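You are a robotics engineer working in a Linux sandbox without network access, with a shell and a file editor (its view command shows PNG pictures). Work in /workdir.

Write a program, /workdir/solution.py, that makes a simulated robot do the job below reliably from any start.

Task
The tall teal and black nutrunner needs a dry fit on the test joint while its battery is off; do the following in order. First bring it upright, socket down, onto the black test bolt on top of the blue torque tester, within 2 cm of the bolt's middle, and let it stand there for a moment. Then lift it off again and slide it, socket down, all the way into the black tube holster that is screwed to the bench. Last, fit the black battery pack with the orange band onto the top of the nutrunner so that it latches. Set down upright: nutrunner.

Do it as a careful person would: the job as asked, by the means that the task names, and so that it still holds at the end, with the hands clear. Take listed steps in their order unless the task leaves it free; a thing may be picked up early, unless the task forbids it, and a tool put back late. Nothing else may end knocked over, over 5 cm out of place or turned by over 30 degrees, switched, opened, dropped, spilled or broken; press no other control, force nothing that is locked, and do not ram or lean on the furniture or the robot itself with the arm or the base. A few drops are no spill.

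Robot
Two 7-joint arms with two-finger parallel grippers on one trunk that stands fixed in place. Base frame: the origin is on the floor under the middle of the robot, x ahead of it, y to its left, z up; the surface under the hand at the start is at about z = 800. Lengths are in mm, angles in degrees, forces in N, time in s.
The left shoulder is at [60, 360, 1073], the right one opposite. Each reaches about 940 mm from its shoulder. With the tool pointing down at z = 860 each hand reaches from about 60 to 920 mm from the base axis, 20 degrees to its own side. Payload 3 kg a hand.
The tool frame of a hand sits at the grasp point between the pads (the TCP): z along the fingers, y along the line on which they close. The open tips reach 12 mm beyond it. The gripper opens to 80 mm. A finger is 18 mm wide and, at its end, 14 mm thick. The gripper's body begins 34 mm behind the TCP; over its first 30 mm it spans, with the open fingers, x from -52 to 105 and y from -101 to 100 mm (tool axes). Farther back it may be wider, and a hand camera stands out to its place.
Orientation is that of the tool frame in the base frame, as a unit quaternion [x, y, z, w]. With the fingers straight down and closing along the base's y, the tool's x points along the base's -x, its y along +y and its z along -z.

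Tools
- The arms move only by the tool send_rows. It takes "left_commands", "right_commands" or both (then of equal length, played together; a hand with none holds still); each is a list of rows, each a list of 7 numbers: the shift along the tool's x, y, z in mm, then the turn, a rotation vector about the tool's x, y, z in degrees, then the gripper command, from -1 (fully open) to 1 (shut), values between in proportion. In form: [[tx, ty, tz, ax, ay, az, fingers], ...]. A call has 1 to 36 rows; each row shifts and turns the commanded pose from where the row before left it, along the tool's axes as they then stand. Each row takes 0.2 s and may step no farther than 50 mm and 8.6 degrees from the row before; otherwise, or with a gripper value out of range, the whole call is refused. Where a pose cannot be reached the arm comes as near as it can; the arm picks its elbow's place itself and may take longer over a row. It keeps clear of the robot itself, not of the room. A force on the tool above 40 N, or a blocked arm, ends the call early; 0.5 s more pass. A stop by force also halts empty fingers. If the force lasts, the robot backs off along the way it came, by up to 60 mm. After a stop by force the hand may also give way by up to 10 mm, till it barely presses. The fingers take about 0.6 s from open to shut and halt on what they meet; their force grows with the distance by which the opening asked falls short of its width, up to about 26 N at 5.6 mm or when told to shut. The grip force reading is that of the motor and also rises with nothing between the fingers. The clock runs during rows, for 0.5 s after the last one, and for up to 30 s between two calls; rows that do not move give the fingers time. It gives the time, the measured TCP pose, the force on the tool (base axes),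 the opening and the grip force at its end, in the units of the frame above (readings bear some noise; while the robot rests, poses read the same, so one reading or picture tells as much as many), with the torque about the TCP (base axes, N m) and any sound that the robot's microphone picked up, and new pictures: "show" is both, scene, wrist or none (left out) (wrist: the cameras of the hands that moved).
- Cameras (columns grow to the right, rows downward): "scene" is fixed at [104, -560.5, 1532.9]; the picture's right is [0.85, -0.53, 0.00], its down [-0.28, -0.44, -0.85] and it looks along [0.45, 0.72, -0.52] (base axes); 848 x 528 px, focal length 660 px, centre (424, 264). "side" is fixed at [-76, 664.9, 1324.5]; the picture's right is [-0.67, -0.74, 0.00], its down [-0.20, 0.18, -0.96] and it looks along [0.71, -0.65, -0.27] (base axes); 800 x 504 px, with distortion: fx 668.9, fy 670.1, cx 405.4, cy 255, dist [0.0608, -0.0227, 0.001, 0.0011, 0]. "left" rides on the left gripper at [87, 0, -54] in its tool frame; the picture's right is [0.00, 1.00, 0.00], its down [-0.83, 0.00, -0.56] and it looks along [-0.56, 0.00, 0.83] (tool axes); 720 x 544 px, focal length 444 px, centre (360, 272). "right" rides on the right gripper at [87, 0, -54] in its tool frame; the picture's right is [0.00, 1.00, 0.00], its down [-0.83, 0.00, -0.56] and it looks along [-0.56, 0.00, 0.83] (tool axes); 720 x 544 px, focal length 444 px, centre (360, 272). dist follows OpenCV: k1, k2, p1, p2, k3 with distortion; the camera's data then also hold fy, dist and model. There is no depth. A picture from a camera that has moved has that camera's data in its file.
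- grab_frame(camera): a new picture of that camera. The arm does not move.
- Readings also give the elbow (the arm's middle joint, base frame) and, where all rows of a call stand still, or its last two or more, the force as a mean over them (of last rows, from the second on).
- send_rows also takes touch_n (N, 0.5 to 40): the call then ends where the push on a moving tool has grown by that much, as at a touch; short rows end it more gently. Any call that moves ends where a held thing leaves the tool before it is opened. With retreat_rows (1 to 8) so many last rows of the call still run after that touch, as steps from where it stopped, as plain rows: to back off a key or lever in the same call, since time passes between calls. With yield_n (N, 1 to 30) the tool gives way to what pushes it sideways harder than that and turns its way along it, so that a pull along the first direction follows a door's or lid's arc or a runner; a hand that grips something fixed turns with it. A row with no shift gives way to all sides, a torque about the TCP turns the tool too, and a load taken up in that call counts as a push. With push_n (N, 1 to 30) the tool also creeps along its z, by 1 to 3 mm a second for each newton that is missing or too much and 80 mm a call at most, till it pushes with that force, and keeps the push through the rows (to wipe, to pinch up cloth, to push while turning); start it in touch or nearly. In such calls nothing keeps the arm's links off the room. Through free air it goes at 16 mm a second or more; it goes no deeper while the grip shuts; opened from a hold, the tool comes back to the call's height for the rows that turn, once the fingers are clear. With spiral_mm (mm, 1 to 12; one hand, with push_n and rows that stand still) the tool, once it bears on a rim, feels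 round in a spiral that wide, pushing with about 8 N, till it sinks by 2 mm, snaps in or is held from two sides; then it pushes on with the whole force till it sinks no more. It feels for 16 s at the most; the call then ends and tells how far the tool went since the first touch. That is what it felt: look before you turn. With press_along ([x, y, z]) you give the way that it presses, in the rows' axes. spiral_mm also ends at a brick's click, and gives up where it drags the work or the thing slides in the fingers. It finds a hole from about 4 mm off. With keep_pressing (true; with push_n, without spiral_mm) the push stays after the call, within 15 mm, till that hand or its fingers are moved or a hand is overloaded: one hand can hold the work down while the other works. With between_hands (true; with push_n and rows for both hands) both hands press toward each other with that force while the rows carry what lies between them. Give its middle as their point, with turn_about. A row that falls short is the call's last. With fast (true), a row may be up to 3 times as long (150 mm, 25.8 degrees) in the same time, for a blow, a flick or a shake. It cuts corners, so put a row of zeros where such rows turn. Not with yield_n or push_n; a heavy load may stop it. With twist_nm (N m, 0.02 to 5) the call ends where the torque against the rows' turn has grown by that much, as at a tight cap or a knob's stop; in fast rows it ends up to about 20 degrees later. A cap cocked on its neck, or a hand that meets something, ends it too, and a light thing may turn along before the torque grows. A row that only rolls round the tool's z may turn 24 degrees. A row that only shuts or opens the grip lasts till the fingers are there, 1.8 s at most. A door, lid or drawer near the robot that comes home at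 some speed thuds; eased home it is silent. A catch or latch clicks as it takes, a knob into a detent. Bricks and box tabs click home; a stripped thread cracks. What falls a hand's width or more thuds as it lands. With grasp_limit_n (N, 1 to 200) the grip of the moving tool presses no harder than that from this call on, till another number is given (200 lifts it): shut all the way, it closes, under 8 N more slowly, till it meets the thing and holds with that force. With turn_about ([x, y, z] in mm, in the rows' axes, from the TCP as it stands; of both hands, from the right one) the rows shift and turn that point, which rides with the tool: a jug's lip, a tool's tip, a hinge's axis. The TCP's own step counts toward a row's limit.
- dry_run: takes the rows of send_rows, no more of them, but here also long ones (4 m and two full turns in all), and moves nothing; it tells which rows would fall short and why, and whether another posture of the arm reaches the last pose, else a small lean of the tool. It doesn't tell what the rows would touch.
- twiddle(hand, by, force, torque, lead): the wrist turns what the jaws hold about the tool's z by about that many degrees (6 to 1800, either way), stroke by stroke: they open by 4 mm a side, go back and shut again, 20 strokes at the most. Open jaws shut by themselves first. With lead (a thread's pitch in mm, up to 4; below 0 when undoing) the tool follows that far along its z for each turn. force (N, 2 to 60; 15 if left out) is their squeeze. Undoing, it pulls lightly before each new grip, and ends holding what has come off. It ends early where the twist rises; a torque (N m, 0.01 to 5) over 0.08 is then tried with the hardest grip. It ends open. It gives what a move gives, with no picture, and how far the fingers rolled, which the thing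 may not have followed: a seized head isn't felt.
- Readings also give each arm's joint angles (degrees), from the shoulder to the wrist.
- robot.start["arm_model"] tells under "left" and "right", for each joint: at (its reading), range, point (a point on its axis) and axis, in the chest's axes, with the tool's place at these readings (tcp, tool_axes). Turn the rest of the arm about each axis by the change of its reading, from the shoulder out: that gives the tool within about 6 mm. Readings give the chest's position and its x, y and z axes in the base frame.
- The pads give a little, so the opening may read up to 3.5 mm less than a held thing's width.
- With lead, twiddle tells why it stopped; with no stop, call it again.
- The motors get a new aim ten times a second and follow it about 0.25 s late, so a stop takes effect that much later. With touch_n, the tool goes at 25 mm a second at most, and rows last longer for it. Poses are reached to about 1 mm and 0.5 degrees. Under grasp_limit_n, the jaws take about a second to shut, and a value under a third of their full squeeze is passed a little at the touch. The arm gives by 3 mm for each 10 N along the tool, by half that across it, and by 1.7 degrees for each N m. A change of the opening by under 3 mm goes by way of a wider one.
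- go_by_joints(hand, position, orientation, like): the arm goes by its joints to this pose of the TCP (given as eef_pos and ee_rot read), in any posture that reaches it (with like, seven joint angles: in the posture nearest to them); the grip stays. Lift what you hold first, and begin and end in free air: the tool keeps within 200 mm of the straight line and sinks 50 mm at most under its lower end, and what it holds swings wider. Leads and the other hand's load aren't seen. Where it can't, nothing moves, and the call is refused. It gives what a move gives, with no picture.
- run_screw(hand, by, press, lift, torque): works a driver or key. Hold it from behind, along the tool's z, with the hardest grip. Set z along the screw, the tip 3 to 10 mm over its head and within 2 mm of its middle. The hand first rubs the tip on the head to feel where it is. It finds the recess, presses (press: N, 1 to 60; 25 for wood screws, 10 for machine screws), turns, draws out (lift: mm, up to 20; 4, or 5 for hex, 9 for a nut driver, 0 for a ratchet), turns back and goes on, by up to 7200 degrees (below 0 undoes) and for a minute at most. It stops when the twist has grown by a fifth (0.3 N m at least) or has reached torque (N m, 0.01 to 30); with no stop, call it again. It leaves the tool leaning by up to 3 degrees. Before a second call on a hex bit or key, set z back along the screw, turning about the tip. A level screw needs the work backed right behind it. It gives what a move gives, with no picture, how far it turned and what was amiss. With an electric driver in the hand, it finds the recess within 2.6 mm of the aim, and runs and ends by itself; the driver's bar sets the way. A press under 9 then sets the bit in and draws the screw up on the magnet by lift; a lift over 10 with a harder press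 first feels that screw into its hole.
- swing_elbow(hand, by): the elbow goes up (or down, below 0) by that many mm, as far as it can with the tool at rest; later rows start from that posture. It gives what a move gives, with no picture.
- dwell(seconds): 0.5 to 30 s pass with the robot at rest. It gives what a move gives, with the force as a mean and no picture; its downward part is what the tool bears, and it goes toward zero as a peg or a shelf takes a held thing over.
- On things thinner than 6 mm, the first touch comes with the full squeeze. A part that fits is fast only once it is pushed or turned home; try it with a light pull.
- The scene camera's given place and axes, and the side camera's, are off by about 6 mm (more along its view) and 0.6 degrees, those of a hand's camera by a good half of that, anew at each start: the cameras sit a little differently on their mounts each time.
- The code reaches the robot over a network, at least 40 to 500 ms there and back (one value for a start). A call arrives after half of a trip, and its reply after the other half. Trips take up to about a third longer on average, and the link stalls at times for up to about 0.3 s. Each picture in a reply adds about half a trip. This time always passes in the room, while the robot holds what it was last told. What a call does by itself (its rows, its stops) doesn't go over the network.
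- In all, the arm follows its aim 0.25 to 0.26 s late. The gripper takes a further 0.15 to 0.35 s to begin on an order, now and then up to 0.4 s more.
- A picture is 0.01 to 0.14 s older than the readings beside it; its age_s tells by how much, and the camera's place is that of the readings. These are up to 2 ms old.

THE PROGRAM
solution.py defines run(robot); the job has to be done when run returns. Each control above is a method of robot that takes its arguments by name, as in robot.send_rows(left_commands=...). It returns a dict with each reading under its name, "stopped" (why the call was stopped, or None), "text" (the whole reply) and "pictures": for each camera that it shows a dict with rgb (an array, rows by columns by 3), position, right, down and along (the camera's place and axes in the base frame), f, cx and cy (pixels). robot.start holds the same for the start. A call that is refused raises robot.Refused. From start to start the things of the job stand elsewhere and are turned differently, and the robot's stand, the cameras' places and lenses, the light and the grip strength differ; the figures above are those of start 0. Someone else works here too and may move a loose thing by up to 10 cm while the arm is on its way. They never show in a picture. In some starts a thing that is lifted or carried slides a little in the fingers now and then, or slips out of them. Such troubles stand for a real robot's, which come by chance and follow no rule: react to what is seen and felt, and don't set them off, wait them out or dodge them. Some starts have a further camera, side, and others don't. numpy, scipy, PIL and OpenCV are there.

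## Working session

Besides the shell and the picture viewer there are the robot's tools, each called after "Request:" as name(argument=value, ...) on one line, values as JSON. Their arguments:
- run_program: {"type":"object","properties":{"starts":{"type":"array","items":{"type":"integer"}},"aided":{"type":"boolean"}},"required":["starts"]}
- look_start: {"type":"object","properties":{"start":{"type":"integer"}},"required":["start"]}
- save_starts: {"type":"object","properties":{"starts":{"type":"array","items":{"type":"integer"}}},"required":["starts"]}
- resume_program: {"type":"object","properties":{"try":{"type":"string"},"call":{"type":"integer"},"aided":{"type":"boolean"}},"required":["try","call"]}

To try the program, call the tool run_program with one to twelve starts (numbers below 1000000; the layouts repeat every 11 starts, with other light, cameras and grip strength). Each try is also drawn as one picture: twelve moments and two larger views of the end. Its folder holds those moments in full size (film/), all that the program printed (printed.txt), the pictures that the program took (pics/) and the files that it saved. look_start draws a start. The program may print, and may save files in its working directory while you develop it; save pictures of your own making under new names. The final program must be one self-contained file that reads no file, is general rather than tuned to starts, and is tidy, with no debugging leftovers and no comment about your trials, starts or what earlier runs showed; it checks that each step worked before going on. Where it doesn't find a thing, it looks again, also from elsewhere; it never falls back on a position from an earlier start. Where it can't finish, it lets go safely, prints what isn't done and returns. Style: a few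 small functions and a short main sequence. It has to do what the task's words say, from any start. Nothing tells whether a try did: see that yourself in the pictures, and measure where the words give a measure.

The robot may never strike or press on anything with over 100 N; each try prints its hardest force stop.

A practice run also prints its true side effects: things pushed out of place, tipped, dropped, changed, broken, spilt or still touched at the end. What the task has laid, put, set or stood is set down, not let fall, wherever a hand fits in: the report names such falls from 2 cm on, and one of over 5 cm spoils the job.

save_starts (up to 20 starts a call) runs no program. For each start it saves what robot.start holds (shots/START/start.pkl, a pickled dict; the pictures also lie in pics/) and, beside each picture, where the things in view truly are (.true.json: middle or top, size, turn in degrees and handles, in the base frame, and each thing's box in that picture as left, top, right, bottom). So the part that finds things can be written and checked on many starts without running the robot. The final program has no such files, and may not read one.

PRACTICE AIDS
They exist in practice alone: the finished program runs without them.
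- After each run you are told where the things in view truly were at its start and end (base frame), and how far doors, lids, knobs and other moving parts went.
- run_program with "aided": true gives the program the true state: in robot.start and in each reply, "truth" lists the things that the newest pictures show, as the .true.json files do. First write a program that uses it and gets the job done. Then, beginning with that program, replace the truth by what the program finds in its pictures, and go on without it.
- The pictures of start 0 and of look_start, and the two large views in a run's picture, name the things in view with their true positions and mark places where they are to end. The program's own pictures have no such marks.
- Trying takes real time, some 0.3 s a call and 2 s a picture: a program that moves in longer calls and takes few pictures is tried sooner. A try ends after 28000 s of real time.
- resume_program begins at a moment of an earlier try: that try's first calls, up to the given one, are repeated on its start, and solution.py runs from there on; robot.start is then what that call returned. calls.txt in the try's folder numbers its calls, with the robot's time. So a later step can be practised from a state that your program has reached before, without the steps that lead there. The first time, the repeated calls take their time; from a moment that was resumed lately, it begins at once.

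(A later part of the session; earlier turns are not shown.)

```bash
cd /workdir; cat dev/motion.py
```

```text
# ---------------------------------------------------------------- the arm

class Trouble(Exception):
    """A step has not worked."""


class Line:
    """A hand's straight way to a pose; call it with a share of the way. The wrist turns as its range allows."""

    def __init__(self, arm, goal):
        before, after = (wrap(pose.yaw, heading(pose.p, arm.name) - 45) for pose in (arm.tool, goal))
        self.start, self.shift, self.yaw = arm.tool, goal.p - arm.tool.p, after - before
        self.rest = Pose(R=arm.tool.R.T @ turn("Z", -self.yaw) @ goal.R).rotation

    def __call__(self, share):
        axes = turn("Z", share * self.yaw) @ self.start.R @ spin(share * self.rest)
        return Pose(self.start.p + share * self.shift, axes)

    def steps(self, step):
        return max(np.linalg.norm(self.shift) / step, (abs(self.yaw) + np.linalg.norm(self.rest)) / 8.2)


class Arm:
    """One arm, the mount of its camera, and the thing it holds with that thing's pose in the hand.

    With a station, a pose on the other arm's load, the hand goes along with that load.
    """

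    def __init__(self, robot, name):
        self.robot, self.name, self.reply = robot, name, robot.start
        self.grip, self.mount, self.lookouts = -1.0, Pose(), deque(LOOKOUTS)
        self.other = self.station = self.thing = self.held = None
        self.latched = False

    def read(self, key):
        return np.array(self.reply[f"{self.name}_{key}"], float)

    @property
    def tool(self):
        return Pose(self.read("eef_pos"), Rotation.from_quat(self.read("ee_rot")).as_matrix())

    @property
    def load(self):
        return self.tool * self.held

    def finger(self, side):
        return self.tool((FINGER + Y * self.read("finger_gap") / 2) * (1, side, 1))

    def rows(self, way):
        """The commands that lead the hand through some poses."""
        steps = [a.inverse() * b for a, b in zip([self.tool, *way], way)]
        return {f"{self.name}_commands": [np.r_[step.p, step.rotation, self.grip].round(4).tolist() for step in steps]}

    def call(self, control, **arguments):
        try:
            self.reply = self.other.reply = control(**arguments)
        except self.robot.Refused as refusal:
            raise Trouble(f"a move was refused ({refusal})") from None

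    def send(self, **arguments):
        self.call(self.robot.send_rows, **arguments)
        for sound in re.findall("heard:.* (snap|pop)", self.reply["text"]):
            self.latched = sound == "snap"  # The battery's latch snaps as it takes and pops as it lets go.
        if self.thing and (self.read("finger_gap") < 20 or "left the tool" in self.reply["text"]):
            lost, self.thing = self.thing, None
            raise Trouble(f"the {lost.name} slipped out of the {self.name} hand")

    def move(self, goal, step=40.0, **options):
        """Go straight to a pose; False if a touch that the options ask for ended the move."""
        lines, commands = {self: Line(self, goal)}, {}
        if self.thing and self.other.station:
            lines[self.other] = Line(self.other, goal * self.held * self.other.station)
        steps, ramp = max(line.steps(step) for line in lines.values()), [0.15, 0.4, 0.7] * (step > 5)
        if steps > 30:
            return self.move(lines[self](0.5), step, **options) and self.move(goal, step, **options)
        shares = np.cumsum([*ramp, *[1] * max(int(steps + 1 - 2 * sum(ramp)), 1), *ramp[::-1], 0, 0])
        for arm, line in lines.items():
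            way = [line(share) + -overreach(lines[self](share), self.name) for share in shares / shares[-1]]
            commands |= arm.rows(way if arm is self else [pose + -overreach(pose, arm.name) for pose in way])
        self.send(**commands, **options)
        if "out of reach" in self.reply["text"] or self.reply["stopped"] and not options:
            raise Trouble(f"a move fell short ({self.reply['stopped'] or 'out of reach'})")
        return not self.reply["stopped"]

    def swing(self, goal):
        """Go to a pose by the joints."""
        self.call(self.robot.go_by_joints, hand=self.name, like=POSTURE,
                  position=goal.p.tolist(), orientation=Rotation.from_matrix(goal.R).as_quat().tolist())

    def shift(self, by, step=25.0, **options):
        return self.move(self.tool + by, step, **options)

    def carry(self, goal, step=25.0, **options):
        """Move the held thing to a pose."""
        return self.move(goal * self.held.inverse(), step, **options)

    def wait(self, rows, **options):
        self.send(**self.rows([self.tool] * rows), **options)

    def feel_down(self, force):
        """Press down and feel round in a spiral, till the held thing sinks or snaps in."""
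        self.wait(10, push_n=force, spiral_mm=4, press_along=(-Z @ self.tool.R).tolist())

    def force(self):
        self.wait(4)
        return self.read("contact_force" if self.reply["stopped"] else "mean force")

    def part(self, gap):
        """Set the fingers a gap apart."""
        self.grip, self.thing = max(1 - gap / 40, -1), None
        self.wait(4)

    def hold(self, thing, pose):
        """Shut the fingers on a thing; whether they met it."""
        self.grip = 1
        self.wait(5, grasp_limit_n=200)
        if self.read("finger_gap") > 35:
            self.thing, self.held = thing, self.tool.inverse() * pose
        return bool(self.thing)

    def open(self):
        """Ease the squeeze off first, so that the pads do not flick what they held."""
        for force in (12, 5, 2):
            self.wait(3, grasp_limit_n=force)
        self.part(self.read("finger_gap") + 4.5)
        self.part(74)

    def step_off(self):
        """Open wide and hop up; just rid of a load, the arm would begin a slower move by sinking onto it."""
        self.part(80)
        self.send(**self.rows([self.tool + 6 * Z] * 3))

    def look(self):
        """A new view, with the fingers masked out."""
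        self.wait(1, show="wrist")
        view = View(self.reply["pictures"][self.name], self.mount, self.tool)
        view.hide(self.finger(-1))
        view.hide(self.finger(1))
        if self.station or self.other.station:
            view.hide(self.other.finger(1))
        return view


# ---------------------------------------------------------------- finding things

def lookouts(arm):
    """Views over the bench, from one place after another."""
    for lookout in arm.lookouts:
        arm.move(pointing_down(*lookout))
        yield arm.look()


def find(arm, thing):
    """Look over the bench for a thing; returns its pose."""
    for view in lookouts(arm):
        if pose := search(view, thing):
            return pose
    raise Trouble(f"the {thing.name} is not to be seen")


def find_battery(arm):
    """The battery's pose. Its outline is the same upside down, so its band has to tell."""
    pose, view = find(arm, BATTERY), arm.look()
    return max(pose, pose * Pose(52 * Z, turn("Y", 180)), key=lambda way_up: band_seen(view, way_up))


def look_round(arm, places):
    """find the torque tester and the holster"""
    withdraw(arm.other)
    fixtures, views = [TESTER, HOLSTER], []
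    for view in lookouts(arm):
        views.append(view)
        for thing in (NUTRUNNER, *fixtures):
            if thing.name not in places and (pose := search(view, thing)):
                places[thing.name] = pose
        if all(thing.name in places for thing in fixtures):
            break
    else:
        raise Trouble("the tester or the holster is not to be seen")
    poses = [places.pop(thing.name) for thing in fixtures]
    for offset, yaw, lean in SIDES:
        arm.move(pointing_down((poses[0].p + poses[1].p) / 2 + offset, yaw, lean))
        views.append(arm.look())
    if NUTRUNNER.name in places:
        for view, part in product(views, NUTRUNNER.parts):
            view.hide(places[NUTRUNNER.name](part.points * (1.15, 1.15, 1)))
    poses, mount = fit(views, fixtures, poses, LEVEL, MOUNT)
    for thing, pose in zip(fixtures, poses):
        DEBUG('cal', thing.name, pose, np.array([100 * support(view, thing, pose) for view in views]).round())
        if sum(support(view, thing, pose) > 0.7 for view in views) < 2:
            raise Trouble(f"the views of the {thing.name} do not agree")
        places[thing.name] = pose
    arm.mount = arm.mount * mount


def look_near(view, thing, pose):
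    """Measure a thing at the fingers, where it may have slid or turned from a pose."""
    chance, pivot, best = np.random.default_rng(0), pose(thing.anchor), sighting(view, thing, pose, IN_HAND)
    for k in range(250):
        if best.support > 0.81 - k / 2000:
            break
        start, spread = (best.pose, chance.random() ** 1.5) if k % 2 else (pose, chance.random() ** 0.5)
        slides = chance.normal(0, spread * SLIDE, (4, 6))
        guesses = [Pose(pivot + slide[:3], spin(slide[3:])) * (start + -pivot) for slide in slides]
        guess = max(guesses, key=lambda guess: match(view, thing, guess, 0)[0])
        best = best_of([best, sighting(view, thing, guess, IN_HAND)])
    DEBUG('near', best.support, k, best.pose)
    if best.support < 0.6:
        raise Trouble(f"the {thing.name} is not to be seen at the fingers")
    return best.pose


def look_at_load(arm):
    """Measure how the held thing sits in the fingers; returns how far its foot has shifted there."""
    left = arm if arm.name == "left" else arm.other
    before, seen = arm.held, look_near(left.look(), arm.thing, arm.load)
    arm.held = arm.tool.inverse() * seen
    DEBUG('held', arm.held.p, np.linalg.norm(arm.held.p - before.p))
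    return np.linalg.norm(arm.held.p - before.p)


def see_at(arm, thing, home):
    """Measure a thing that has been let go at home."""
    pose = look_near(arm.look(), thing, home)
    if np.linalg.norm(pose.p - home.p) > 8:
        raise Trouble(f"the {thing.name} is not where it was put")
    return pose


# ---------------------------------------------------------------- handling

def rise(arm):
    """Open the fingers wide and slowly lift the hand clear."""
    arm.part(80)
    arm.move(arm.tool.at_height(max(arm.tool.p[2], TRAVEL)), 6)


def on_bare_bench(pose, places):
    """Whether a place lies between the robot and the fixtures."""
    return places[TESTER.name].inverse()(pose.p)[1] < -105


def grasps(thing, pose, places):
    """The grasps on a thing that the hand reaches from above; first those upright and clear of the holster."""
    post = places[HOLSTER.name](np.linspace(0 * Z, 295 * Z))

    def merit(grasp):
        hand = pose * grasp
        room = np.linalg.norm((abs(hand.inverse()(post) - (26, 0, -170)) - (79, 101, 136)).clip(0), axis=1).min()
        return min(room, 40) + hand.tilt / 10 - abs(wrap(hand.yaw - heading(hand.p) + 20)) / 180

    reached = [grasp for grasp in thing.grasps if (pose * grasp).tilt > 130 and in_reach(pose * grasp)]
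    return sorted(reached, key=merit, reverse=True)


def reach_for(arm, thing, pose, grasp):
    """Come down round a thing in stages, aiming anew at each, and shut the fingers; whether they hold it."""
    arm.move((pose * grasp).at_height(TRAVEL))
    if thing is not NUTRUNNER:
        arm.move(pose * grasp + 220 * Z, 6, touch_n=3)
    for height in (55, 0) if thing is NUTRUNNER else (150, 80, 0):
        pose = refind(arm.look(), thing, pose)
        if not pose:
            return False
        for goal in (pose * grasp).at_height(arm.tool.p[2]), pose * grasp + height * Z:
            if not arm.move(goal, 6, touch_n=3):
                return False
    return arm.hold(thing, pose)


def take_hold(arm, places, thing, pose):
    """Grip a thing by the first grasp for which the hand has room and a clear view."""
    for grasp in grasps(thing, pose, places):
        if reach_for(arm, thing, pose, grasp):
            return
        rise(arm)
    if thing is not TIPPED:
        arm.lookouts.rotate(-1)  # The next search begins from another place.
        raise Trouble(f"the {thing.name} could not be grasped where it was seen")
    take_hold(arm, places, HEMMED_IN, pose)


def let_go(arm):
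    """Give the held thing's weight to what is under it, and open gently."""
    for _ in range(6):
        if arm.force()[2] > -2:
            break
        arm.shift(-0.8 * Z, 1)
    arm.open()


def put_down(arm, places):
    """Set the held thing down on the bare bench, upright if the grasp allows it."""
    spot = places[TESTER.name](FREE_SPOT)
    if arm.thing is TIPPED:  # The hand cannot lie level this low; the battery rocks the last few degrees by itself.
        hand = pointing_down(spot + 70 * Z, -90, -55)
    elif arm.thing is HEMMED_IN:  # It is turned so that the next grasp leans along the bench.
        next_grasp = arm.load * grasps(TIPPED, arm.load, places)[0]
        hand = Pose(spot + 60 * Z, turn("Z", -90 - next_grasp.yaw) @ arm.tool.R)
    else:
        yaw = carried(spot).yaw if arm.other.station else -60 - arm.held.inverse().yaw
        hand = upright(spot + 25 * Z, yaw) * arm.held.inverse()
    lift = 15 if arm.thing is not NUTRUNNER and on_bare_bench(arm.load, places) else 90
    height = max(arm.tool.p[2], hand.p[2] + lift)
    for pose in (arm.tool.at_height(height), hand.at_height(height), hand):
        arm.move(pose, 25)
    if arm.thing is NUTRUNNER:
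        with suppress(Trouble):
            bring(arm, upright(arm.load.p, arm.load.yaw))
        if not arm.thing:
            raise Trouble("the nutrunner slipped out before it was set down")
    arm.shift(-80 * Z, 2.5, touch_n=3)
    let_go(arm)
    if arm.name == "right":  # The nutrunner's head overhangs this hand, so it leaves downward.
        return arm.shift(-30 * Z, 3)
    arm.step_off()
    arm.shift(-70 * arm.tool.R[:, 2], 8)
    rise(arm)


def bring(arm, goal):
    """Carry the held thing to a pose, making up for any shift in the fingers."""
    arm.carry(goal)
    for _ in range(3):
        shifted = look_at_load(arm)
        arm.carry(goal)
        if shifted < 1.5:
            return


def lower_into(arm, home, clearance):
    """Lower the nutrunner to home; where it catches on an edge, lift it and try just beside."""
    for offset in PROBES:
        if not in_reach((home + clearance * Z) * arm.held.inverse()):
            raise Trouble("the nutrunner has turned in the fingers, so that its place is out of reach")
        bring(arm, home + (*offset, clearance))
        arm.shift(-(clearance + 6) * Z, 1.5, touch_n=4)
        DEBUG('probe', arm.load.p - home.p)
        if arm.load.p[2] < home.p[2] + 3:
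            return
    raise Trouble("the nutrunner's socket does not go in")


# ---------------------------------------------------------------- the job

def post(guard, collar):
    """Put the right hand's fingers loosely round the nutrunner, so that its head cannot fall through."""
    try:
        guard.swing(collar * Pose(-110 * Z) + 20 * Z)
    except Trouble:
        return print("The right hand cannot get at the nutrunner; the left one carries it alone.")
    guard.station = COLLAR
    guard.move(collar * Pose(-55 * Z), 25)
    guard.move(collar, 8)
    guard.part(46)


def withdraw(guard):
    """Take the right hand off the nutrunner, if it is there, and park it."""
    guard.part(80)
    if guard.station:
        guard.station = None
        guard.shift(-110 * guard.tool.R[:, 2], 15)
    guard.swing(pointing_down(*PARKING))


def catch(arm, places):
    """Shut the guard's fingers on the nutrunner that has dropped into them, and stand it on the bench."""
    guard = arm.other
    if guard.hold(NUTRUNNER, guard.tool * COLLAR.inverse() + -38 * Z):
        guard.station, arm.station = None, HEAD_GRASP + 60 * Z
        try:
            arm.shift(25 * Z, 8)
            arm.part(80)
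            put_down(guard, places)
        finally:
            guard.station, arm.station, guard.thing = COLLAR, None, None


def lift_nutrunner(arm, places):
    """Grip the nutrunner, turn it where it stands, and lift it with the right hand as a guard."""
    take_hold(arm, places, NUTRUNNER, places.pop(NUTRUNNER.name, None) or find(arm, NUTRUNNER))
    if abs(wrap(arm.load.yaw - carried(arm.load.p).yaw)) > 4:
        arm.carry(carried(arm.load.p))
    look_at_load(arm)
    post(arm.other, arm.load * COLLAR)
    bring(arm, arm.load.at_height(BENCH + 110))


def stands_free(arm, home):
    """Let the nutrunner go between the guard's loose fingers; take hold again if it leans on them."""
    arm.other.part(58)
    let_go(arm)
    with suppress(Trouble):
        if see_at(arm, NUTRUNNER, home).tilt < 0.7:
            return True
    arm.other.part(46)
    if not arm.hold(NUTRUNNER, home):
        raise Trouble("the nutrunner has tipped out of the hand")
    return False


def stand_on_bolt(arm, home):
    """Seat the nutrunner on the bolt, anew till it stands there by itself."""
    for _ in range(6):
        lower_into(arm, home, 12)
        if stands_free(arm, home):
            return
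        look_at_load(arm)
        arm.carry(Pose(arm.load.p, home.R), 3)
        arm.other.part(46)
        arm.shift(20 * Z, 8)
    raise Trouble("the nutrunner will not stand on the bolt")


def leave_standing(arm, home):
    """Take both hands off the nutrunner; the left one is centred first, so that it passes the contact plate."""
    withdraw(arm.other)
    arm.step_off()
    arm.move((see_at(arm, NUTRUNNER, home) * (HEAD_GRASP + Y / 2)).at_height(arm.tool.p[2]), 2)
    rise(arm)


def dry_fit(arm, places):
    """stand the nutrunner on the test bolt"""
    home = carried(places[TESTER.name](ON_BOLT * Z))
    lift_nutrunner(arm, places)
    bring(arm, home + 45 * Z)
    stand_on_bolt(arm, home)
    leave_standing(arm, home)
    arm.robot.dwell(seconds=3)
    places[NUTRUNNER.name] = see_at(arm, NUTRUNNER, home)


def slide_home(arm, home):
    """Feel the nutrunner's wider shaft into the tube and push it down to the bottom."""
    for _ in range(6):
        arm.feel_down(4)
        look_at_load(arm)
        DEBUG('probe', arm.load.p - home.p)
        if arm.load.p[2] < home.p[2] + 4:
            return
        arm.carry(home.at_height(arm.load.p[2] + 3), 3)
    raise Trouble("the nutrunner does not go all the way into the holster")


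def holster(arm, places):
    """slide the nutrunner into the holster"""
    home = carried(places[HOLSTER.name](IN_HOLSTER * Z))
    lift_nutrunner(arm, places)
    bring(arm, home * Pose((0, -50, 92)))
    lower_into(arm, home + 44 * Z, 44)
    withdraw(arm.other)
    slide_home(arm, home)
    let_go(arm)
    rise(arm)
    places[NUTRUNNER.name] = see_at(arm, NUTRUNNER, home)


def grip_battery(arm, places):
    """Grip the battery upright; if it has tipped over, stand it up first."""
    for _ in range(4):
        pose = find_battery(arm)
        take_hold(arm, places, BATTERY if pose.tilt < 45 else TIPPED, pose)
        if arm.thing is BATTERY:
            return
        put_down(arm, places)
    raise Trouble("the battery will not stand up")


def carry_over(arm, places, seat):
    """Bring the battery over its seat, contacts first; it rises to that height over the bare bench."""
    arm.shift(25 * Z, 8)
    look_at_load(arm)
    if contacts_reversed(arm.look(), arm.load):
        arm.held = arm.held * upright(0 * Z, 180)
    aside = upright(places[TESTER.name](FREE_SPOT), seat.yaw).at_height(seat.p[2] + 40)
    height = BENCH + 60 if on_bare_bench(arm.load, places) else aside.p[2]
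    for pose in (arm.load.at_height(height), aside.at_height(height), aside, seat * Pose((0, -16, 40))):
        arm.carry(pose)
    look_at_load(arm)


def latch(arm, seat):
    """Set the battery on the head, slide it to the contact plate, and feel round there till it snaps in."""
    arm.latched = False
    for _ in range(4):
        bring(arm, seat * Pose((0, -16, 22)))
        arm.shift(-30 * Z, 1.5, touch_n=2)
        arm.shift(30 * seat.R[:, 1], 1.5, touch_n=5)
        if not arm.latched:
            arm.feel_down(8)
        if arm.latched:
            return
    raise Trouble("the battery does not latch")


def fit_battery(arm, places):
    """latch the battery onto the nutrunner"""
    seat = upright(places[NUTRUNNER.name](280 * Z), places[NUTRUNNER.name].yaw)
    grip_battery(arm, places)
    carry_over(arm, places, seat)
    latch(arm, seat)
    let_go(arm)
    rise(arm)
    if not arm.latched:
        raise Trouble("the battery has come loose again")
    see_at(arm, BATTERY, seat)
    arm.shift((-150, 0, 60))


def clear_hand(arm, places):
    """Set down whatever is held, open the fingers and lift the hand clear."""
    for _ in range(2):
        with suppress(Trouble):
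            if arm.thing:
                put_down(arm, places)
                withdraw(arm.other)
        with suppress(Trouble):
            if arm.other.station and not arm.thing:
                catch(arm, places)
        with suppress(Trouble):
            if arm.other.station:
                withdraw(arm.other)
    with suppress(Trouble):
        rise(arm)


def achieve(step, arm, places):
    """Do a step, beginning it anew after any trouble; whether it is done."""
    for _ in range(12):
        try:
            step(arm, places)
            return True
        except Trouble as trouble:
            print(f"Trouble: {trouble}.")
        clear_hand(arm, places)
    return False


def run(robot):
    arm, guard, places = Arm(robot, "left"), Arm(robot, "right"), {}
    arm.other, guard.other = guard, arm
    steps = [look_round, dry_fit, holster, fit_battery]
    while steps and achieve(steps[0], arm, places):
        steps.pop(0)
    for step in steps:
        print(f"Not done: {step.__doc__}.")
```

```bash
cd /workdir; cat dev/vision.py; cat dev/final.sh dev/build.sh dev/lg.sh dev/shots.py; ls dev
```

```text
"""Dry-fit the nutrunner on the test bolt, holster it and latch its battery on.

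The left hand does the job; while it carries the nutrunner, the right one stays
loosely round the handle as a catch. Things are found by fitting outline models
to the pictures of the left hand's camera.
Lengths are in mm, angles in degrees, forces in N.
"""
import re
from collections import deque, namedtuple
from contextlib import suppress
from itertools import product

import cv2
import numpy as np
from scipy.spatial.transform import Rotation

Y, Z = np.eye(3)[1:]
CAMERA_AT = (87, 0, -54)            # a hand's camera, in its tool frame
SHOULDERS = {"left": (60, 360, 1073), "right": (60, -360, 1073)}
BENCH = 800
WORK_AREA = (270, 870), (-400, 700)  # spans of x and y within which things are looked for
TRAVEL = 1170                       # a height of the hand that clears the standing nutrunner
ON_BOLT, IN_HOLSTER = 54.7, 15.5    # heights of the seated nutrunner's foot over the bench
FREE_SPOT = (-20, -185, 0)          # bare bench, in the tester's frame
PARKING = (560, -480, 1130), 15, 90  # place, yaw and lean of the idle right hand
POSTURE = [20, 10, 0, 135, 135, 60, -155]  # joint angles that hold the right hand level, its camera underneath
# Place, yaw and lean of the hand: to look over the bench, and to look at the fixtures from round their middle.
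LOOKOUTS = [((420, 140, 1390), 0, -20), ((650, 120, 1270), -180, -20), ((620, 60, 1200), -10, -15),
            ((450, -40, 1280), -30, -20), ((540, 330, 1260), 0, -20), ((690, 220, 1300), 0, 0)]
SIDES = [((-110, 20, 365), -15, -15), ((-10, 105, 360), -90, -10), ((-95, -135, 355), 55, 0)]
# Offsets, ever farther out, at which to try a fit.
PROBES = [0.5 * k ** 0.5 * np.array([np.cos(2.4 * k), np.sin(2.4 * k)]) for k in (0, *range(20))]
# Slacks: how far a fitted pose may be expected to shift along and turn about each axis.
LEVEL = np.array([20, 20, 1, 0.01, 0.01, 20])   # a thing on the bench
IN_HAND = np.array([5, 5, 5, 5, 5, 4])          # a thing at the fingers
SLIDE = np.array([5, 5, 10, 8, 8, 10])          # one that has slid in them
MOUNT = np.array([3, 3, 3, 0.35, 0.35, 0.35])   # the camera on the hand


# ---------------------------------------------------------------- geometry

def turn(axes, *angles):
    return Rotation.from_euler(axes, np.squeeze(angles), degrees=True).as_matrix()


def spin(vector):
    return Rotation.from_rotvec(vector, degrees=True).as_matrix()


def wrap(angle, middle=0.0, span=360.0):
    return (angle - middle + span / 2) % span - span / 2 + middle


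def bearing(vector):
    return np.degrees(np.arctan2(vector[1], vector[0]))


class Pose:
    """A place p and axes R; call it to carry points out of its frame."""

    def __init__(self, p=(0, 0, 0), R=np.eye(3)):
        self.p, self.R = np.array(p, float), R

    def __call__(self, points):
        return np.asarray(points) @ self.R.T + self.p

    def __mul__(self, other):
        return Pose(self(other.p), self.R @ other.R)

    def __add__(self, shift):
        return Pose(self.p + shift, self.R)

    def at_height(self, z):
        return self + (z - self.p[2]) * Z

    def inverse(self):
        return Pose(-self.p @ self.R, self.R.T)

    @property
    def rotation(self):
        return Rotation.from_matrix(self.R).as_rotvec(degrees=True)

    @property
    def yaw(self):
        return bearing(self.R[:, 1]) - 90

    @property
    def tilt(self):
        return np.degrees(np.arccos(np.clip(self.R[2, 2], -1, 1)))


def upright(p, yaw):
    return Pose(p, turn("Z", yaw))


def pointing_down(p, yaw, lean=0.0):
    """A pose of the hand; its fingers lean toward the yaw, and its camera is on the other side."""
    return Pose(p, turn("ZY", yaw, 180 - lean))


def heading(p, side="left"):
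    return bearing(np.subtract(p, SHOULDERS[side]))


def carried(p):
    """The nutrunner's pose at a place, with its trigger turned away from the right hand."""
    return upright(p, heading(p, "right") - 65)


def overreach(hand, side="left"):
    """The shift by which a hand lies beyond the arm's stretch, if at all; the right hand's is along its fingers."""
    shoulder = hand.inverse()(SHOULDERS[side])
    span = hand(turn("Z", bearing(shoulder)) @ (88, 0, -207)) - SHOULDERS[side]
    excess = span * max(1 - 708 / np.linalg.norm(span), 0)
    return excess if side == "left" else 1.2 * np.linalg.norm(excess) * hand.R[:, 2]


def in_reach(hand):
    return np.linalg.norm(overreach(hand)) < 1


# ---------------------------------------------------------------- shapes

def lathe(*profile, at=(0, 0)):
    """Points of a round part, from (radius, height) pairs."""
    a = np.linspace(0, 2 * np.pi, 40, endpoint=False)
    return np.vstack([np.c_[at[0] + r * np.cos(a), at[1] + r * np.sin(a), 0 * a + z] for r, z in profile])


def block(x, y, z, rounding=0.0):
    """Points of a box with rounded edges, from its three spans."""
    ball = np.array([d for d in product((-1, -0.4, 0, 0.4, 1), repeat=3) if max(map(abs, d)) == 1])
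    ball = rounding * ball / np.linalg.norm(ball, axis=1, keepdims=True)
    middle, half = np.mean([x, y, z], axis=1), np.ptp([x, y, z], axis=1) / 2 - rounding
    corners = [middle + half * s + ball[(ball * s >= 0).all(axis=1)] for s in product((-1, 1), repeat=3)]
    return np.unique(np.vstack(corners), axis=0)


def standing(*heights):
    return [upright((BENCH + height) * Z, yaw) for height in heights for yaw in range(0, 360, 20)]


def lying(middle, height, tilt, roll=0):
    """Postures all round of a tilted thing whose middle is at a height over the bench."""
    return [posture * Pose(R=turn("YZ", tilt, roll)) * Pose(-middle * Z) for posture in standing(height)]


def grips(at, yaws, lean):
    return [pointing_down(at, yaw, lean) for yaw in yaws]


# A thing is a set of convex parts round the middle of its foot; a part hides those of its own and of lower layers.
# Colours are relative to the bench top. A thing is looked for in its postures, and turned by each of its yaws.
Part = namedtuple("Part", "layer colour points")
Thing = namedtuple("Thing", "name anchor postures parts grasps yaws", defaults=[(), [0]])
BLACK, DARK, GREY, PALE = [(level,) * 3 for level in (0.17, 0.45, 0.66, 1)]
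TEAL, ORANGE, BLUE = (0.27, 0.38, 0.39), (0.75, 0.35, 0.19), (0.39, 0.53, 0.71)

# The nutrunner's trigger and contact plate are on its +y side, the direction switch on its +x side.
# The left hand holds it by the head; the right one makes a loose collar round the handle.
HEAD_GRASP, COLLAR = pointing_down((0, 1, 260), 0, 6), pointing_down(190 * Z, 90, 90)
NUTRUNNER = Thing("nutrunner", (0, 0, 240), standing(0, IN_HOLSTER, ON_BOLT), [
    Part(0, BLACK, lathe((11.7, 0), (11.7, 33))),
    Part(0, BLACK, lathe((13.2, 33), (13.2, 92))),
    Part(1, GREY, lathe((14.2, 92), (21.8, 104.2), (22.9, 139.3))),
    Part(2, BLACK, lathe((20.2, 146.3), (22, 190), (19.4, 244))),
    Part(2, ORANGE, block((-7.7, 7.7), (20, 32.2), (178.3, 222), 4)),
    Part(3, TEAL, block((-24.8, 24.8), (-30.9, 30.6), (244.5, 280), 7.1)),
    Part(3, TEAL, block((-16.6, 16.6), (31, 34.2), (271.7, 289.5))),
    Part(3, ORANGE, block((25, 33.8), (-13, 1), (255, 268.4), 2))],
    [HEAD_GRASP], [0, 180])
# The battery's contacts are on its +y end.
CASE = block((-24.9, 24.9), (-30.9, 30.9), (0, 52), 6)
BAND = np.array([(x, y, 40) for x, y in product(range(-25, 26), range(-31, 32)) if abs(x) == 25 or abs(y) == 31])
FALLEN = lying(26, 25, 90) + lying(26, 31, 90, 90) + lying(26, 26, 180)
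BATTERY = Thing("battery", (0, 0, 40), standing(0, IN_HOLSTER + 280) + FALLEN, [
    Part(0, BLACK, CASE.clip(max=(50, 50, 37.3))),
    Part(1, ORANGE, block((-25.4, 25.4), (-31.4, 31.4), (36.7, 42.8), 2.4)),
    Part(2, BLACK, CASE.clip(min=(-50, -50, 42.1)))],
    grips(28 * Z, (90, 270), 0) + grips(28 * Z, range(0, 360, 90), 15))
TIPPED = BATTERY._replace(grasps=[grasp * Pose(-7 * Z)
                                  for grasp in grips(28 * Z, (90, 180), -70) + grips(28 * Z, [90], -160)])
# Where the hand has no room to stand a tipped battery up, it first moves it into the open as it lies.
HEMMED_IN = TIPPED._replace(grasps=[Pose(26 * Z, axes @ turn("Y", -lean)) * Pose(-6 * Z)
                                    for axes in Rotation.create_group("O").as_matrix() for lean in (0, 15)])
# The tester's frame lies under its test bolt.
TESTER = Thing("torque tester", (0, -20, 40), standing(0), [
    Part(0, BLUE, block((-54.8, 54.8), (-79.9, 39.8), (0, 40), 4.3)),
    Part(1, PALE, block((-35, 35), (-68.1, -42.1), (40, 40.5))),
    Part(1, DARK, lathe((19.6, 40), (19.6, 51.2), (18.6, 52.2)))])
HOLSTER = Thing("holster", (0, 0, 20), standing(0), [
    Part(0, DARK, block((-49.8, 49.8), (-49.8, 49.8), (0, 7.5))),
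    *[Part(1, PALE, lathe((6.2, 7.5), (6.2, 8.5), (4.5, 11), at=at)) for at in product((-38, 38), repeat=2)],
    Part(2, BLACK, lathe((21.4, 7.5), (21.4, 93.7)))])
FINGER = np.vstack([block((-11, 11), (-3, 17), (0, 15)), block((-13, 13), (0, 32), (-34, -25))])


# ---------------------------------------------------------------- vision

Sighting = namedtuple("Sighting", "support likeness pose")


def features(rgb):
    """Darkness and two hues of colours that are relative to the bench top."""
    r, g, b = np.moveaxis(np.asarray(rgb, np.float32), -1, 0)
    light = (r + g + b) / 3
    return np.stack([np.maximum(0.85 - light, 0), *[1.2 * (c - g) / (light + 0.15) for c in (r, b)]], -1)


def fill(image, pixels, value):
    cv2.fillConvexPoly(image, cv2.convexHull(np.round(8 * pixels).astype(np.int32)), value, shift=3)


class View:
    """A picture of the hand camera, with the camera's corrected pose."""

    def __init__(self, picture, mount, tool):
        axes = np.c_[picture["right"], picture["down"], picture["along"]]
        self.camera = Pose(tool(CAMERA_AT), Rotation.from_matrix(axes).as_matrix()) * mount
        self.f, self.centre = picture["f"], np.array([picture["cx"], picture["cy"]]) - 0.5
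        self.rgb = picture["rgb"].astype(np.float32)
        light = self.rgb.mean(axis=2)
        low, high = np.percentile(light, [65, 90])
        self.rgb /= np.median(self.rgb[(light >= low) & (light <= high)], axis=0) + 1
        self.soft, self.small = cv2.GaussianBlur(self.rgb, (0, 0), 0.8), {}
        self.clear = np.ones(light.shape, np.uint8)

    def project(self, points):
        local = self.camera.inverse()(points)
        return self.centre + self.f * local[..., :2] / np.maximum(local[..., 2:], 10)

    def onto(self, pixel, z):
        """The point at height z that a pixel shows."""
        ray = self.camera.R @ np.r_[(pixel - self.centre) / self.f, 1]
        return self.camera.p + ray * (z - self.camera.p[2]) / min(ray[2], -0.05)

    def shrunk(self, zoom):
        """The picture's features at a smaller size, and as a fourth channel where it is clear."""
        if zoom not in self.small:
            full = np.dstack([features(self.rgb) * self.clear[..., None], self.clear])
            self.small[zoom] = cv2.resize(full, None, fx=zoom, fy=zoom, interpolation=cv2.INTER_AREA)
        return self.small[zoom]

    def hide(self, points):
        fill(self.clear, self.project(points), 0)


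def sample(image, pixels):
    return cv2.remap(image, pixels.astype(np.float32), None, cv2.INTER_LINEAR)


def back_to_front(view, thing, pose):
    """A thing's parts; seen from under its anchor, their layers hide each other the other way round."""
    if pose.inverse()(view.camera.p)[2] > thing.anchor[2]:
        return thing.parts
    return [part._replace(layer=-part.layer) for part in thing.parts[::-1]]


def outline(view, thing, pose):
    """Points on the visible outlines of a thing's parts, and their normals in the picture."""
    rims = []
    for part in back_to_front(view, thing, pose):
        points = pose(part.points)
        pixels = view.project(points)
        ring = cv2.convexHull(pixels.astype(np.float32), returnPoints=False)[:, 0]
        ring = np.r_[ring, ring[0]]
        sides = np.diff(pixels[ring], axis=0)
        lengths = np.linalg.norm(sides, axis=1) + 1e-9
        normals = sides[:, ::-1] * (1, -1) / lengths[:, None]
        rims.append((part, points[ring], lengths, normals, (normals * pixels[ring[:-1]]).sum(axis=1)))
    found = []
    for part, corners, lengths, normals, _ in rims:
        marks = np.r_[0, np.cumsum(lengths)]
        steps = np.linspace(0, marks[-1], int(np.clip(marks[-1] / 3, 8, 160)), endpoint=False)
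        points = np.stack([np.interp(steps, marks, c) for c in corners.T], axis=1)
        pixels = view.project(points)
        seen = sample(view.clear, pixels[None])[0] > 0
        for other, _, _, walls, offsets in rims:
            if other is not part and other.layer >= part.layer:
                seen &= (pixels @ walls.T - offsets).max(axis=1) > 1
        found.append(np.c_[points, normals[np.searchsorted(marks, steps, "right") - 1]][seen])
    return np.hsplit(np.vstack(found), [3])


def edges(view, points, normals, reach):
    """For outline points, the distance in pixels to an edge within about reach mm, and how clear it is."""
    width = np.clip(reach * view.f / np.linalg.norm(points - view.camera.p, axis=1), 2, 30)[:, None]
    steps = np.arange(-2 * np.ceil(width.max()), 2 * np.ceil(width.max()) + 0.1, 0.5)
    pixels = view.project(points)[:, None] + steps[:, None] * normals[:, None]
    along = normals[:, None, ::-1] * (1, -1)
    colours = sum(sample(view.soft, pixels + k * along) for k in (-1.5, 0, 1.5)) / 3
    slope = np.linalg.norm(np.gradient(colours, 0.5, axis=1), axis=2)
    contrast = slope / (colours.mean(axis=2) + 0.15) * cv2.erode(sample(view.clear, pixels), np.ones((1, 7)))
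    peak = (slope > np.roll(slope, 1, axis=1)) & (slope >= np.roll(slope, -1, axis=1))
    merit = peak * np.minimum(contrast, 0.6) * np.exp(-(steps / width) ** 2)
    row, best = np.arange(len(points)), merit[:, 1:-1].argmax(axis=1) + 1
    before, at, after = (slope[row, best + k] for k in (-1, 0, 1))
    fine = np.clip(0.25 * (after - before) / np.maximum(2 * at - before - after, 1e-6), -0.25, 0.25)
    return steps[best] + fine, np.clip(contrast[row, best] / 0.15 - 0.25, 0, 1), width[:, 0]


def edge_terms(view, thing, pose, reach):
    """Edge distances, their weights and scales, and their slopes by the thing's and the camera's pose."""
    points, normals = outline(view, thing, pose)
    if not len(points):
        return np.zeros((0, 15))
    local = view.camera.inverse()(points)
    slope = np.c_[normals, -(normals * local[:, :2]).sum(axis=1) / local[:, 2]] * view.f / local[:, 2:]
    outer = slope @ view.camera.R.T
    return np.c_[np.transpose(edges(view, points, normals, reach)),
                 outer, np.radians(np.cross(points - pose(thing.anchor), outer)),
                 -slope, -np.radians(np.cross(local, slope))]


def fit(views, things, poses, slack, mount_slack=np.zeros(6), reaches=(6, 4, 2.5, 1.5, 1, 0.7)):
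    """Fit the things' outlines to the views. Slack is how far each may shift and turn.

    Returns their poses and the correction of the camera's mount, which the views take on.
    """
    poses, mount = list(poses), Pose()
    slack = np.r_[np.tile(slack, len(things)), mount_slack]
    moved = np.zeros(len(slack))
    for reach in reaches:
        rows = []
        for view, (k, thing) in product(views, enumerate(things)):
            terms = edge_terms(view, thing, poses[k], reach)
            rows.append(np.c_[terms[:, :3], np.kron(np.eye(len(things))[k], terms[:, 3:9]), terms[:, 9:]])
        rows = np.vstack(rows)
        (miss, clear, width), slopes, step = rows[:, :3].T, rows[:, 3:] * slack, 0 * moved
        for scale in (1, 0.6, 0.4, 0.3):
            weighted = slopes.T * clear / (1 + ((miss - slopes @ step) / (scale * width)) ** 2) / width ** 2
            step = np.linalg.solve(weighted @ slopes + np.eye(len(slack)), weighted @ miss - moved)
        moved += step
        *changes, camera = [Pose(d[:3], spin(d[3:])) for d in (step * slack).reshape(-1, 6)]
        for k, change in enumerate(changes):
            pivot = poses[k](things[k].anchor)
            poses[k] = change * (poses[k] + -pivot) + pivot
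        mount = mount * camera
        for view in views:
            view.camera = view.camera * camera
    return poses, mount


def support(view, thing, pose):
    """The share of a thing's visible outline that lies on edges of the picture."""
    miss, clear, width = edge_terms(view, thing, pose, 1)[:, :3].T
    return (np.sqrt(clear) * (abs(miss) < 0.5 * width)).sum() / max(len(miss), 45)


def match(view, thing, pose, radius):
    """Slide a drawing of the thing over the picture, up to radius pixels; the likeness and the best pose."""
    anchor, parts = pose(thing.anchor), back_to_front(view, thing, pose)
    zoom = 1 / np.clip(np.round(3.5 * view.f / np.linalg.norm(anchor - view.camera.p)), 2, 8)
    shapes = [(view.project(pose(part.points)) + 0.5) * zoom - 0.5 for part in parts]
    corner = np.floor(np.vstack(shapes).min(axis=0)).clip(-60, 400) - 5
    size = (np.vstack(shapes).max(axis=0) - corner + 6).clip(12, 300).astype(int)
    drawing, inside = np.zeros((*size[::-1], 3), np.float32), np.zeros(size[::-1], np.float32)
    for part, shape in zip(parts, shapes):
        fill(drawing, shape - corner, features(part.colour).tolist())
        fill(inside, shape - corner, 1)
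    margin = int(radius * zoom)
    patch = cv2.warpAffine(view.shrunk(zoom), np.c_[np.eye(2), margin - corner], tuple(size + 2 * margin))
    weight = cv2.dilate(inside, np.ones((7, 7))) * (1 if radius else patch[..., 3])
    drawing[..., 0] -= (weight * drawing[..., 0]).sum() / (weight.sum() + 1)
    drawing *= weight[..., None]
    common, square, light = (cv2.matchTemplate(a, b, cv2.TM_CCORR) for a, b in (
        (patch[..., :3], drawing), ((patch[..., :3] ** 2).sum(axis=2), weight), (patch[..., 0], weight)))
    likeness = 2 * common / (square - light ** 2 / (weight.sum() + 1) + (drawing ** 2).sum() + 1)
    _, best, _, place = cv2.minMaxLoc(likeness)
    pixel = view.project(anchor) + (np.array(place) - margin) / zoom
    return best, pose + (view.onto(pixel, anchor[2]) - anchor)


def sighting(view, thing, guess, slack):
    """The fit from a guess, rated by its outline and by its colours."""
    (pose,), _ = fit([view], [thing], [guess], slack)
    return Sighting(support(view, thing, pose), match(view, thing, pose, 0)[0], pose)


def best_of(sightings):
    return max(sightings, key=lambda s: s.support + s.likeness, default=Sighting(0, 0, None))


def best_fit(view, thing, guesses, least_support, least_likeness):
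    """The pose that fits best from any of the guesses; None if none is convincing."""
    best = best_of(sighting(view, thing, guess * upright(0 * Z, yaw), LEVEL) for guess in guesses for yaw in thing.yaws)
    DEBUG('fit', thing.name, best.support, best.likeness, best.pose)
    return best.pose if best.support > least_support and best.likeness > least_likeness else None


def refind(view, thing, pose):
    """Look for a thing close to where it should be."""
    return best_fit(view, thing, [pose, match(view, thing, pose, 30)[1]], 0.6, 0.3)


def in_work_area(pose, margin=0):
    return (abs(pose.p[:2] - np.mean(WORK_AREA, axis=1)) < np.ptp(WORK_AREA, axis=1) / 2 + margin).all()


def search(view, thing):
    """Look all over a picture for a thing."""
    anchors, matches = [posture(thing.anchor) for posture in thing.postures], []
    for pixel in product(range(60, 720, 120), range(54, 544, 109)):
        poses = [posture + (view.onto(pixel, a[2]) - a) for posture, a in zip(thing.postures, anchors)]
        found = [match(view, thing, pose, 63) for pose in poses if in_work_area(pose, 130)]
        matches += sorted(found, key=lambda m: -m[0])[:8]
    guesses = [pose for _, pose in sorted(matches, key=lambda m: -m[0]) if in_work_area(pose)]
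    return best_fit(view, thing, guesses[:32], 0.68 if thing is BATTERY else 0.6, 0.42)  # Other black boxes lie about.


def tint(view, points):
    """How orange or gold the picture is at some points."""
    r, g, b = sample(view.soft, view.project(points)[None])[0].T
    return (r - b) / (g + 0.15)


def band_seen(view, pose):
    """How orange the battery is where a pose has its band, on the faces that look toward the camera."""
    facing = ((pose.inverse()(view.camera.p) - BAND) * np.trunc(BAND / (25, 31, np.inf))).sum(axis=1).clip(0.1)
    return np.average(tint(view, pose(BAND)), weights=facing)


def contacts_reversed(view, pose):
    """Whether the battery's gold contacts are on its -y end, going by the end that faces the camera."""
    end = 31 * np.sign(pose.inverse()(view.camera.p)[1])
    gold = np.percentile(tint(view, pose(list(product(range(-16, 17), [end], range(2, 8))))), 80)
    DEBUG('gold', gold, end)
    return (gold > 0.12) == (end < 0)
cd /workdir; cat dev/vision.py dev/motion.py | grep -v '^ *DEBUG(' > solution.py
python -c "import solution"; python -m pyflakes solution.py 2>/dev/null; awk 'length>120{print FILENAME": "FNR" long "length}' solution.py; grep -n "DEBUG\|truth\|pickle" solution.py; wc -l solution.py
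cd /workdir; cat dev/vision.py dev/motion.py dev/tail.py > solution.py
if [ -n "$1" ]; then echo "SALT, ALL_VIEWS, CHOICE = 0, 0, range(8); $1" >> solution.py; cat dev/inject.py >> solution.py; fi
python -c "import solution"
# lg.sh RUN T0 T1 [width]
awk -v a=$2 -v b=$3 '/^t /{t=$2} /LOOK/{t=$4} t>=a&&t<=b' /workdir/runs/$1/printed.txt | sed -E 's/achieve\///; s/ el [0-9]+//; s/ M \[[^]]*\]//; s/ \| bat.*//; s/  +/ /g; s/\[ /[/g; s/; the commanded pose is now the measured one//; s/out of reach, approached as far as the arm can/OOR/; s/[a-z_]+\/([a-z_]+\/[a-z_]+\/[a-z_]+ )/\1/' | cut -c1-${4:-300}
exec(open('/workdir/dev/vt.py').read())
r=sys.argv[1]; ims=[draw(shot(r,int(k)),[],crop=False,size=(480,363)) for k in sys.argv[2:]]
sheet(ims,min(3,len(ims)))
aided.py
base.py
bench.py
boltcheck.py
brief.py
build.sh
cal_test.py
depth.py
dims.py
dims2.py
e1.py
e2.py
e3.py
e4.py
e5.py
e6.py
e7.py
e8.py
ed.py
final.sh
final_044.py
final_046.py
ik.py
inject.py
inject2.py
lg.sh
m0.py
mont.py
motion.py
motion_old.py
motion_v2.py
motion_v3.py
motion_v4.py
motion_v5.py
motion_v6.py
motion_v7.py
motion_v8.py
motion_v9.py
near.py
ortho.py
shots.py
state.py
summ.py
t1.py
t2.py
tail.py
vision.py
vision_v2.py
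vision_v3.py
vision_v4.py
vision_v5.py
vision_v6.py
vision_v7.py
vision_v8.py
vision_v9.py
vt.py
x1.py
x2.py
x3.py
x4.py
x5.py
x6.py
x7.py
x8.py
```

```bash
cd /workdir; grep -n "t 196.1\|t 200.2\|t 202.7\|t 205.6\|t 209.7" -A1 runs/072_start153/printed.txt | cut -c1-500; sh dev/lg.sh 072_start153 214 260 230; python dev/shots.py 072_start153 16 17 18; grep -n "" runs/072_start153/calls.txt | sed -n 50,80p | cut -c1-300; cat dev/tail.py
```

```text
95:t 196.1 achieve/holster/lift_nutrunner/take_hold/reach_for/move [ 700.4   77.3 1168.8] yaw -31 el 1331 F [ 0.3 -0.1  0.3] M [0.01, 0.01, 0.0] gap 80.1 0.0    
96:t 200.2 achieve/holster/lift_nutrunner/take_hold/reach_for/move [ 700.4   75.3 1112.6] yaw -31 el 1331 F [0.3 0.1 0. ] M [-0.03, 0.01, -0.02] gap 80.1 0.0    
97:t 202.7 achieve/holster/lift_nutrunner/take_hold/reach_for/hold/wait [ 700.4   75.2 1112.5] yaw -31 el 1331 F [ 0.1 -0.1 -0.1] M [0.02, -0.02, 0.01] gap 0.0 16.6    
98:t 205.6 achieve/holster/lift_nutrunner/take_hold/rise/part/wait [ 700.4   75.2 1112.5] yaw -31 el 1331 F [-0.   0.   0.1] M [0.0, 0.0, 0.05] gap 79.7 0.0    
99:t 209.7 achieve/holster/lift_nutrunner/take_hold/rise/move [ 701.3   76.5 1169.7] yaw -31 el 1329 F [-0.1  0.2  0.2] M [0.01, 0.05, 0.0] gap 79.7 0.0    
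100-Trouble: the nutrunner could not be grasped where it was seen.
t 214.1 clear_hand/rise/move [701.3 76.2 1170.5] yaw -31 F [-0.1 0. 0.1] gap 79.7 0.1 
t 220.4 holster/find/lookouts/move [650.9 119.4 1270.4] yaw -180 F [-0.5 0.2 0.1] gap 79.7 0.1 
 LOOK 17 t 221.5 lift_nutrunner/find/lookouts | cor [785.0, -56.0, 859.0] 44.0 87
 fit nutrunner 0.62 0.26 [695.9 99.8 799.6] yaw -90.1 tilt 0.0
t 233.4 holster/find/lookouts/move [618.5 60.3 1199.9] yaw -10 F [0. -0.5 -0. ] gap 79.7 0.1 
 LOOK 18 t 234.4 lift_nutrunner/find/lookouts | cor [785.0, -56.0, 859.0] 44.0 87
 fit nutrunner 0.22 0.37 [781.1 110. 815.4] yaw 12.4 tilt 0.0
t 242.9 holster/find/lookouts/move [450.5 -40.8 1279.4] yaw -30 F [-0. -0. 0.2] gap 79.7 0.1 
 LOOK 19 t 244.1 lift_nutrunner/find/lookouts | cor [785.0, -56.0, 859.0] 44.0 87
 fit nutrunner 0.33 0.53 [575.9 -231.4 854.7] yaw -69.9 tilt 0.0
t 253.6 holster/find/lookouts/move [541.7 329.2 1261.1] yaw -0 F [0.1 0.3 0.1] gap 79.7 0.1 
 LOOK 20 t 254.7 lift_nutrunner/find/lookouts | cor [785.0, -56.0, 859.0] 44.0 87
 fit nutrunner 0.36 0.37 [711.2 405.1 799.6] yaw -179.0 tilt 0.0
50:50 148.3 s send_rows
51:51 149.9 s send_rows
52:52 152.9 s send_rows
53:53 155.4 s send_rows
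54:54 156.6 s send_rows
55:55 159.0 s send_rows
56:56 162.4 s send_rows
57:57 164.7 s go_by_joints
58:58 166.7 s send_rows
59:59 168.2 s send_rows
60:60 169.3 s send_rows
61:61 171.2 s send_rows
62:62 173.0 s send_rows
63:63 176.9 s send_rows
64:64 180.8 s dwell
65:65 181.9 s send_rows
66:66 184.9 s send_rows
67:67 186.0 s send_rows
68:68 189.1 s send_rows
69:69 191.9 s send_rows
70:70 193.0 s send_rows
71:71 196.1 s send_rows
72:72 200.2 s send_rows
73:73 202.7 s send_rows
74:74 205.6 s send_rows
75:75 209.7 s send_rows
76:76 211.4 s send_rows
77:77 214.1 s send_rows
78:78 220.4 s send_rows
79:79 221.5 s send_rows
80:80 233.4 s send_rows


# ================= development only
import pickle as _pk, traceback as _tb, inspect as _in
np.set_printoptions(precision=1, suppress=True, linewidth=200)
TMAX = 1800
def _fmt(a):
    if hasattr(a, 'tilt'): return f'{a.p} yaw {wrap(a.yaw):.1f} tilt {a.tilt:.1f}'
    if isinstance(a, (float, np.floating)): return f'{a:.2f}'
    return str(a)
def DEBUG(*a): print('     ', *map(_fmt, a))
_send, _look, _run, _n = Arm.send, Arm.look, run, [0, 0]
def _where(): return '/'.join(f.function for f in _in.stack()[::-1] if f.filename.endswith('solution.py') and not f.function.startswith(('_', 'run', '<')))
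def _s(s, **o):
    if s.reply['time_s'] > TMAX: raise SystemError('dev time limit')
    try: _send(s, **o)
    finally: _log(s, o)
def _log(s, o):
    r, n = s.reply, s.name
    extra = [l.replace('the force on the tool changed by as much as was asked; the commanded pose now lies on the row\'s line, as far along as the tool got', 'touch')[:400] for l in r['text'].split('\n') if l and not l.startswith(('left_', 'right_', 'chest', 'time_s', 'left joints', 'right joints', 'pic', 'Pic', 'stops so far'))]
    if 'show' not in o or r['stopped'] or 'heard' in r['text']:
        print('t', r['time_s'], _where(), s.tool.p, f'yaw {wrap(s.tool.yaw):.0f} el {r[n + "_elbow"][2]:.0f}', 'F', np.array(r.get(n + '_mean force', r[n + '_contact_force'])), 'M', r[n + '_moment'], 'gap', r[n + '_finger_gap'], r[n + '_grasp_force'], 'STOP' if r['stopped'] else '', extra or '', f"| other F {s.other.read('contact_force')} gap {s.other.read('finger_gap')}" if s.other.station else '', np.array(r['right_joint angles']).round().astype(int) if s.other.station or n == 'right' else '')
def _l(s):
    v = _look(s); r = s.reply
    pic = dict(r['pictures'][s.name]); pic.update(truth=r.get('truth'), tcp=s.tool.p, quat=s.read('ee_rot'), gap=s.read('finger_gap'), mount=(s.mount.p, s.mount.R), held=(s.held.p, s.held.R) if s.thing else None, where=_where(), clear=np.packbits(v.clear))
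    pic['rgb'] = cv2.imencode('.png', pic['rgb'])[1].ravel()
    _pk.dump(pic, open(f'shot_{_n[0]:03d}.pkl', 'wb'))
    print('   LOOK', _n[0], 't', r['time_s'], _where(), *[f"| {t['name'][:3]} {t['centre']} {t['yaw']} {t['tilt']}" for t in r.get('truth') or [] if t['name'] in ('cordless nutrunner', 'battery pack')]); _n[0] += 1
    return v
_swing = Arm.swing
def _sw(s, goal):
    try: _swing(s, goal)
    except Trouble as e: print('SWING', e); raise
    _log(s, {})
Arm.send, Arm.look, Arm.swing = _s, _l, _sw
def run(robot):
    res = 'RETURNED'
    try: _run(robot)
    except Exception as e: print(_tb.format_exc()); res = 'CRASH ' + repr(e)
    print(' ' * 2600, res)
```

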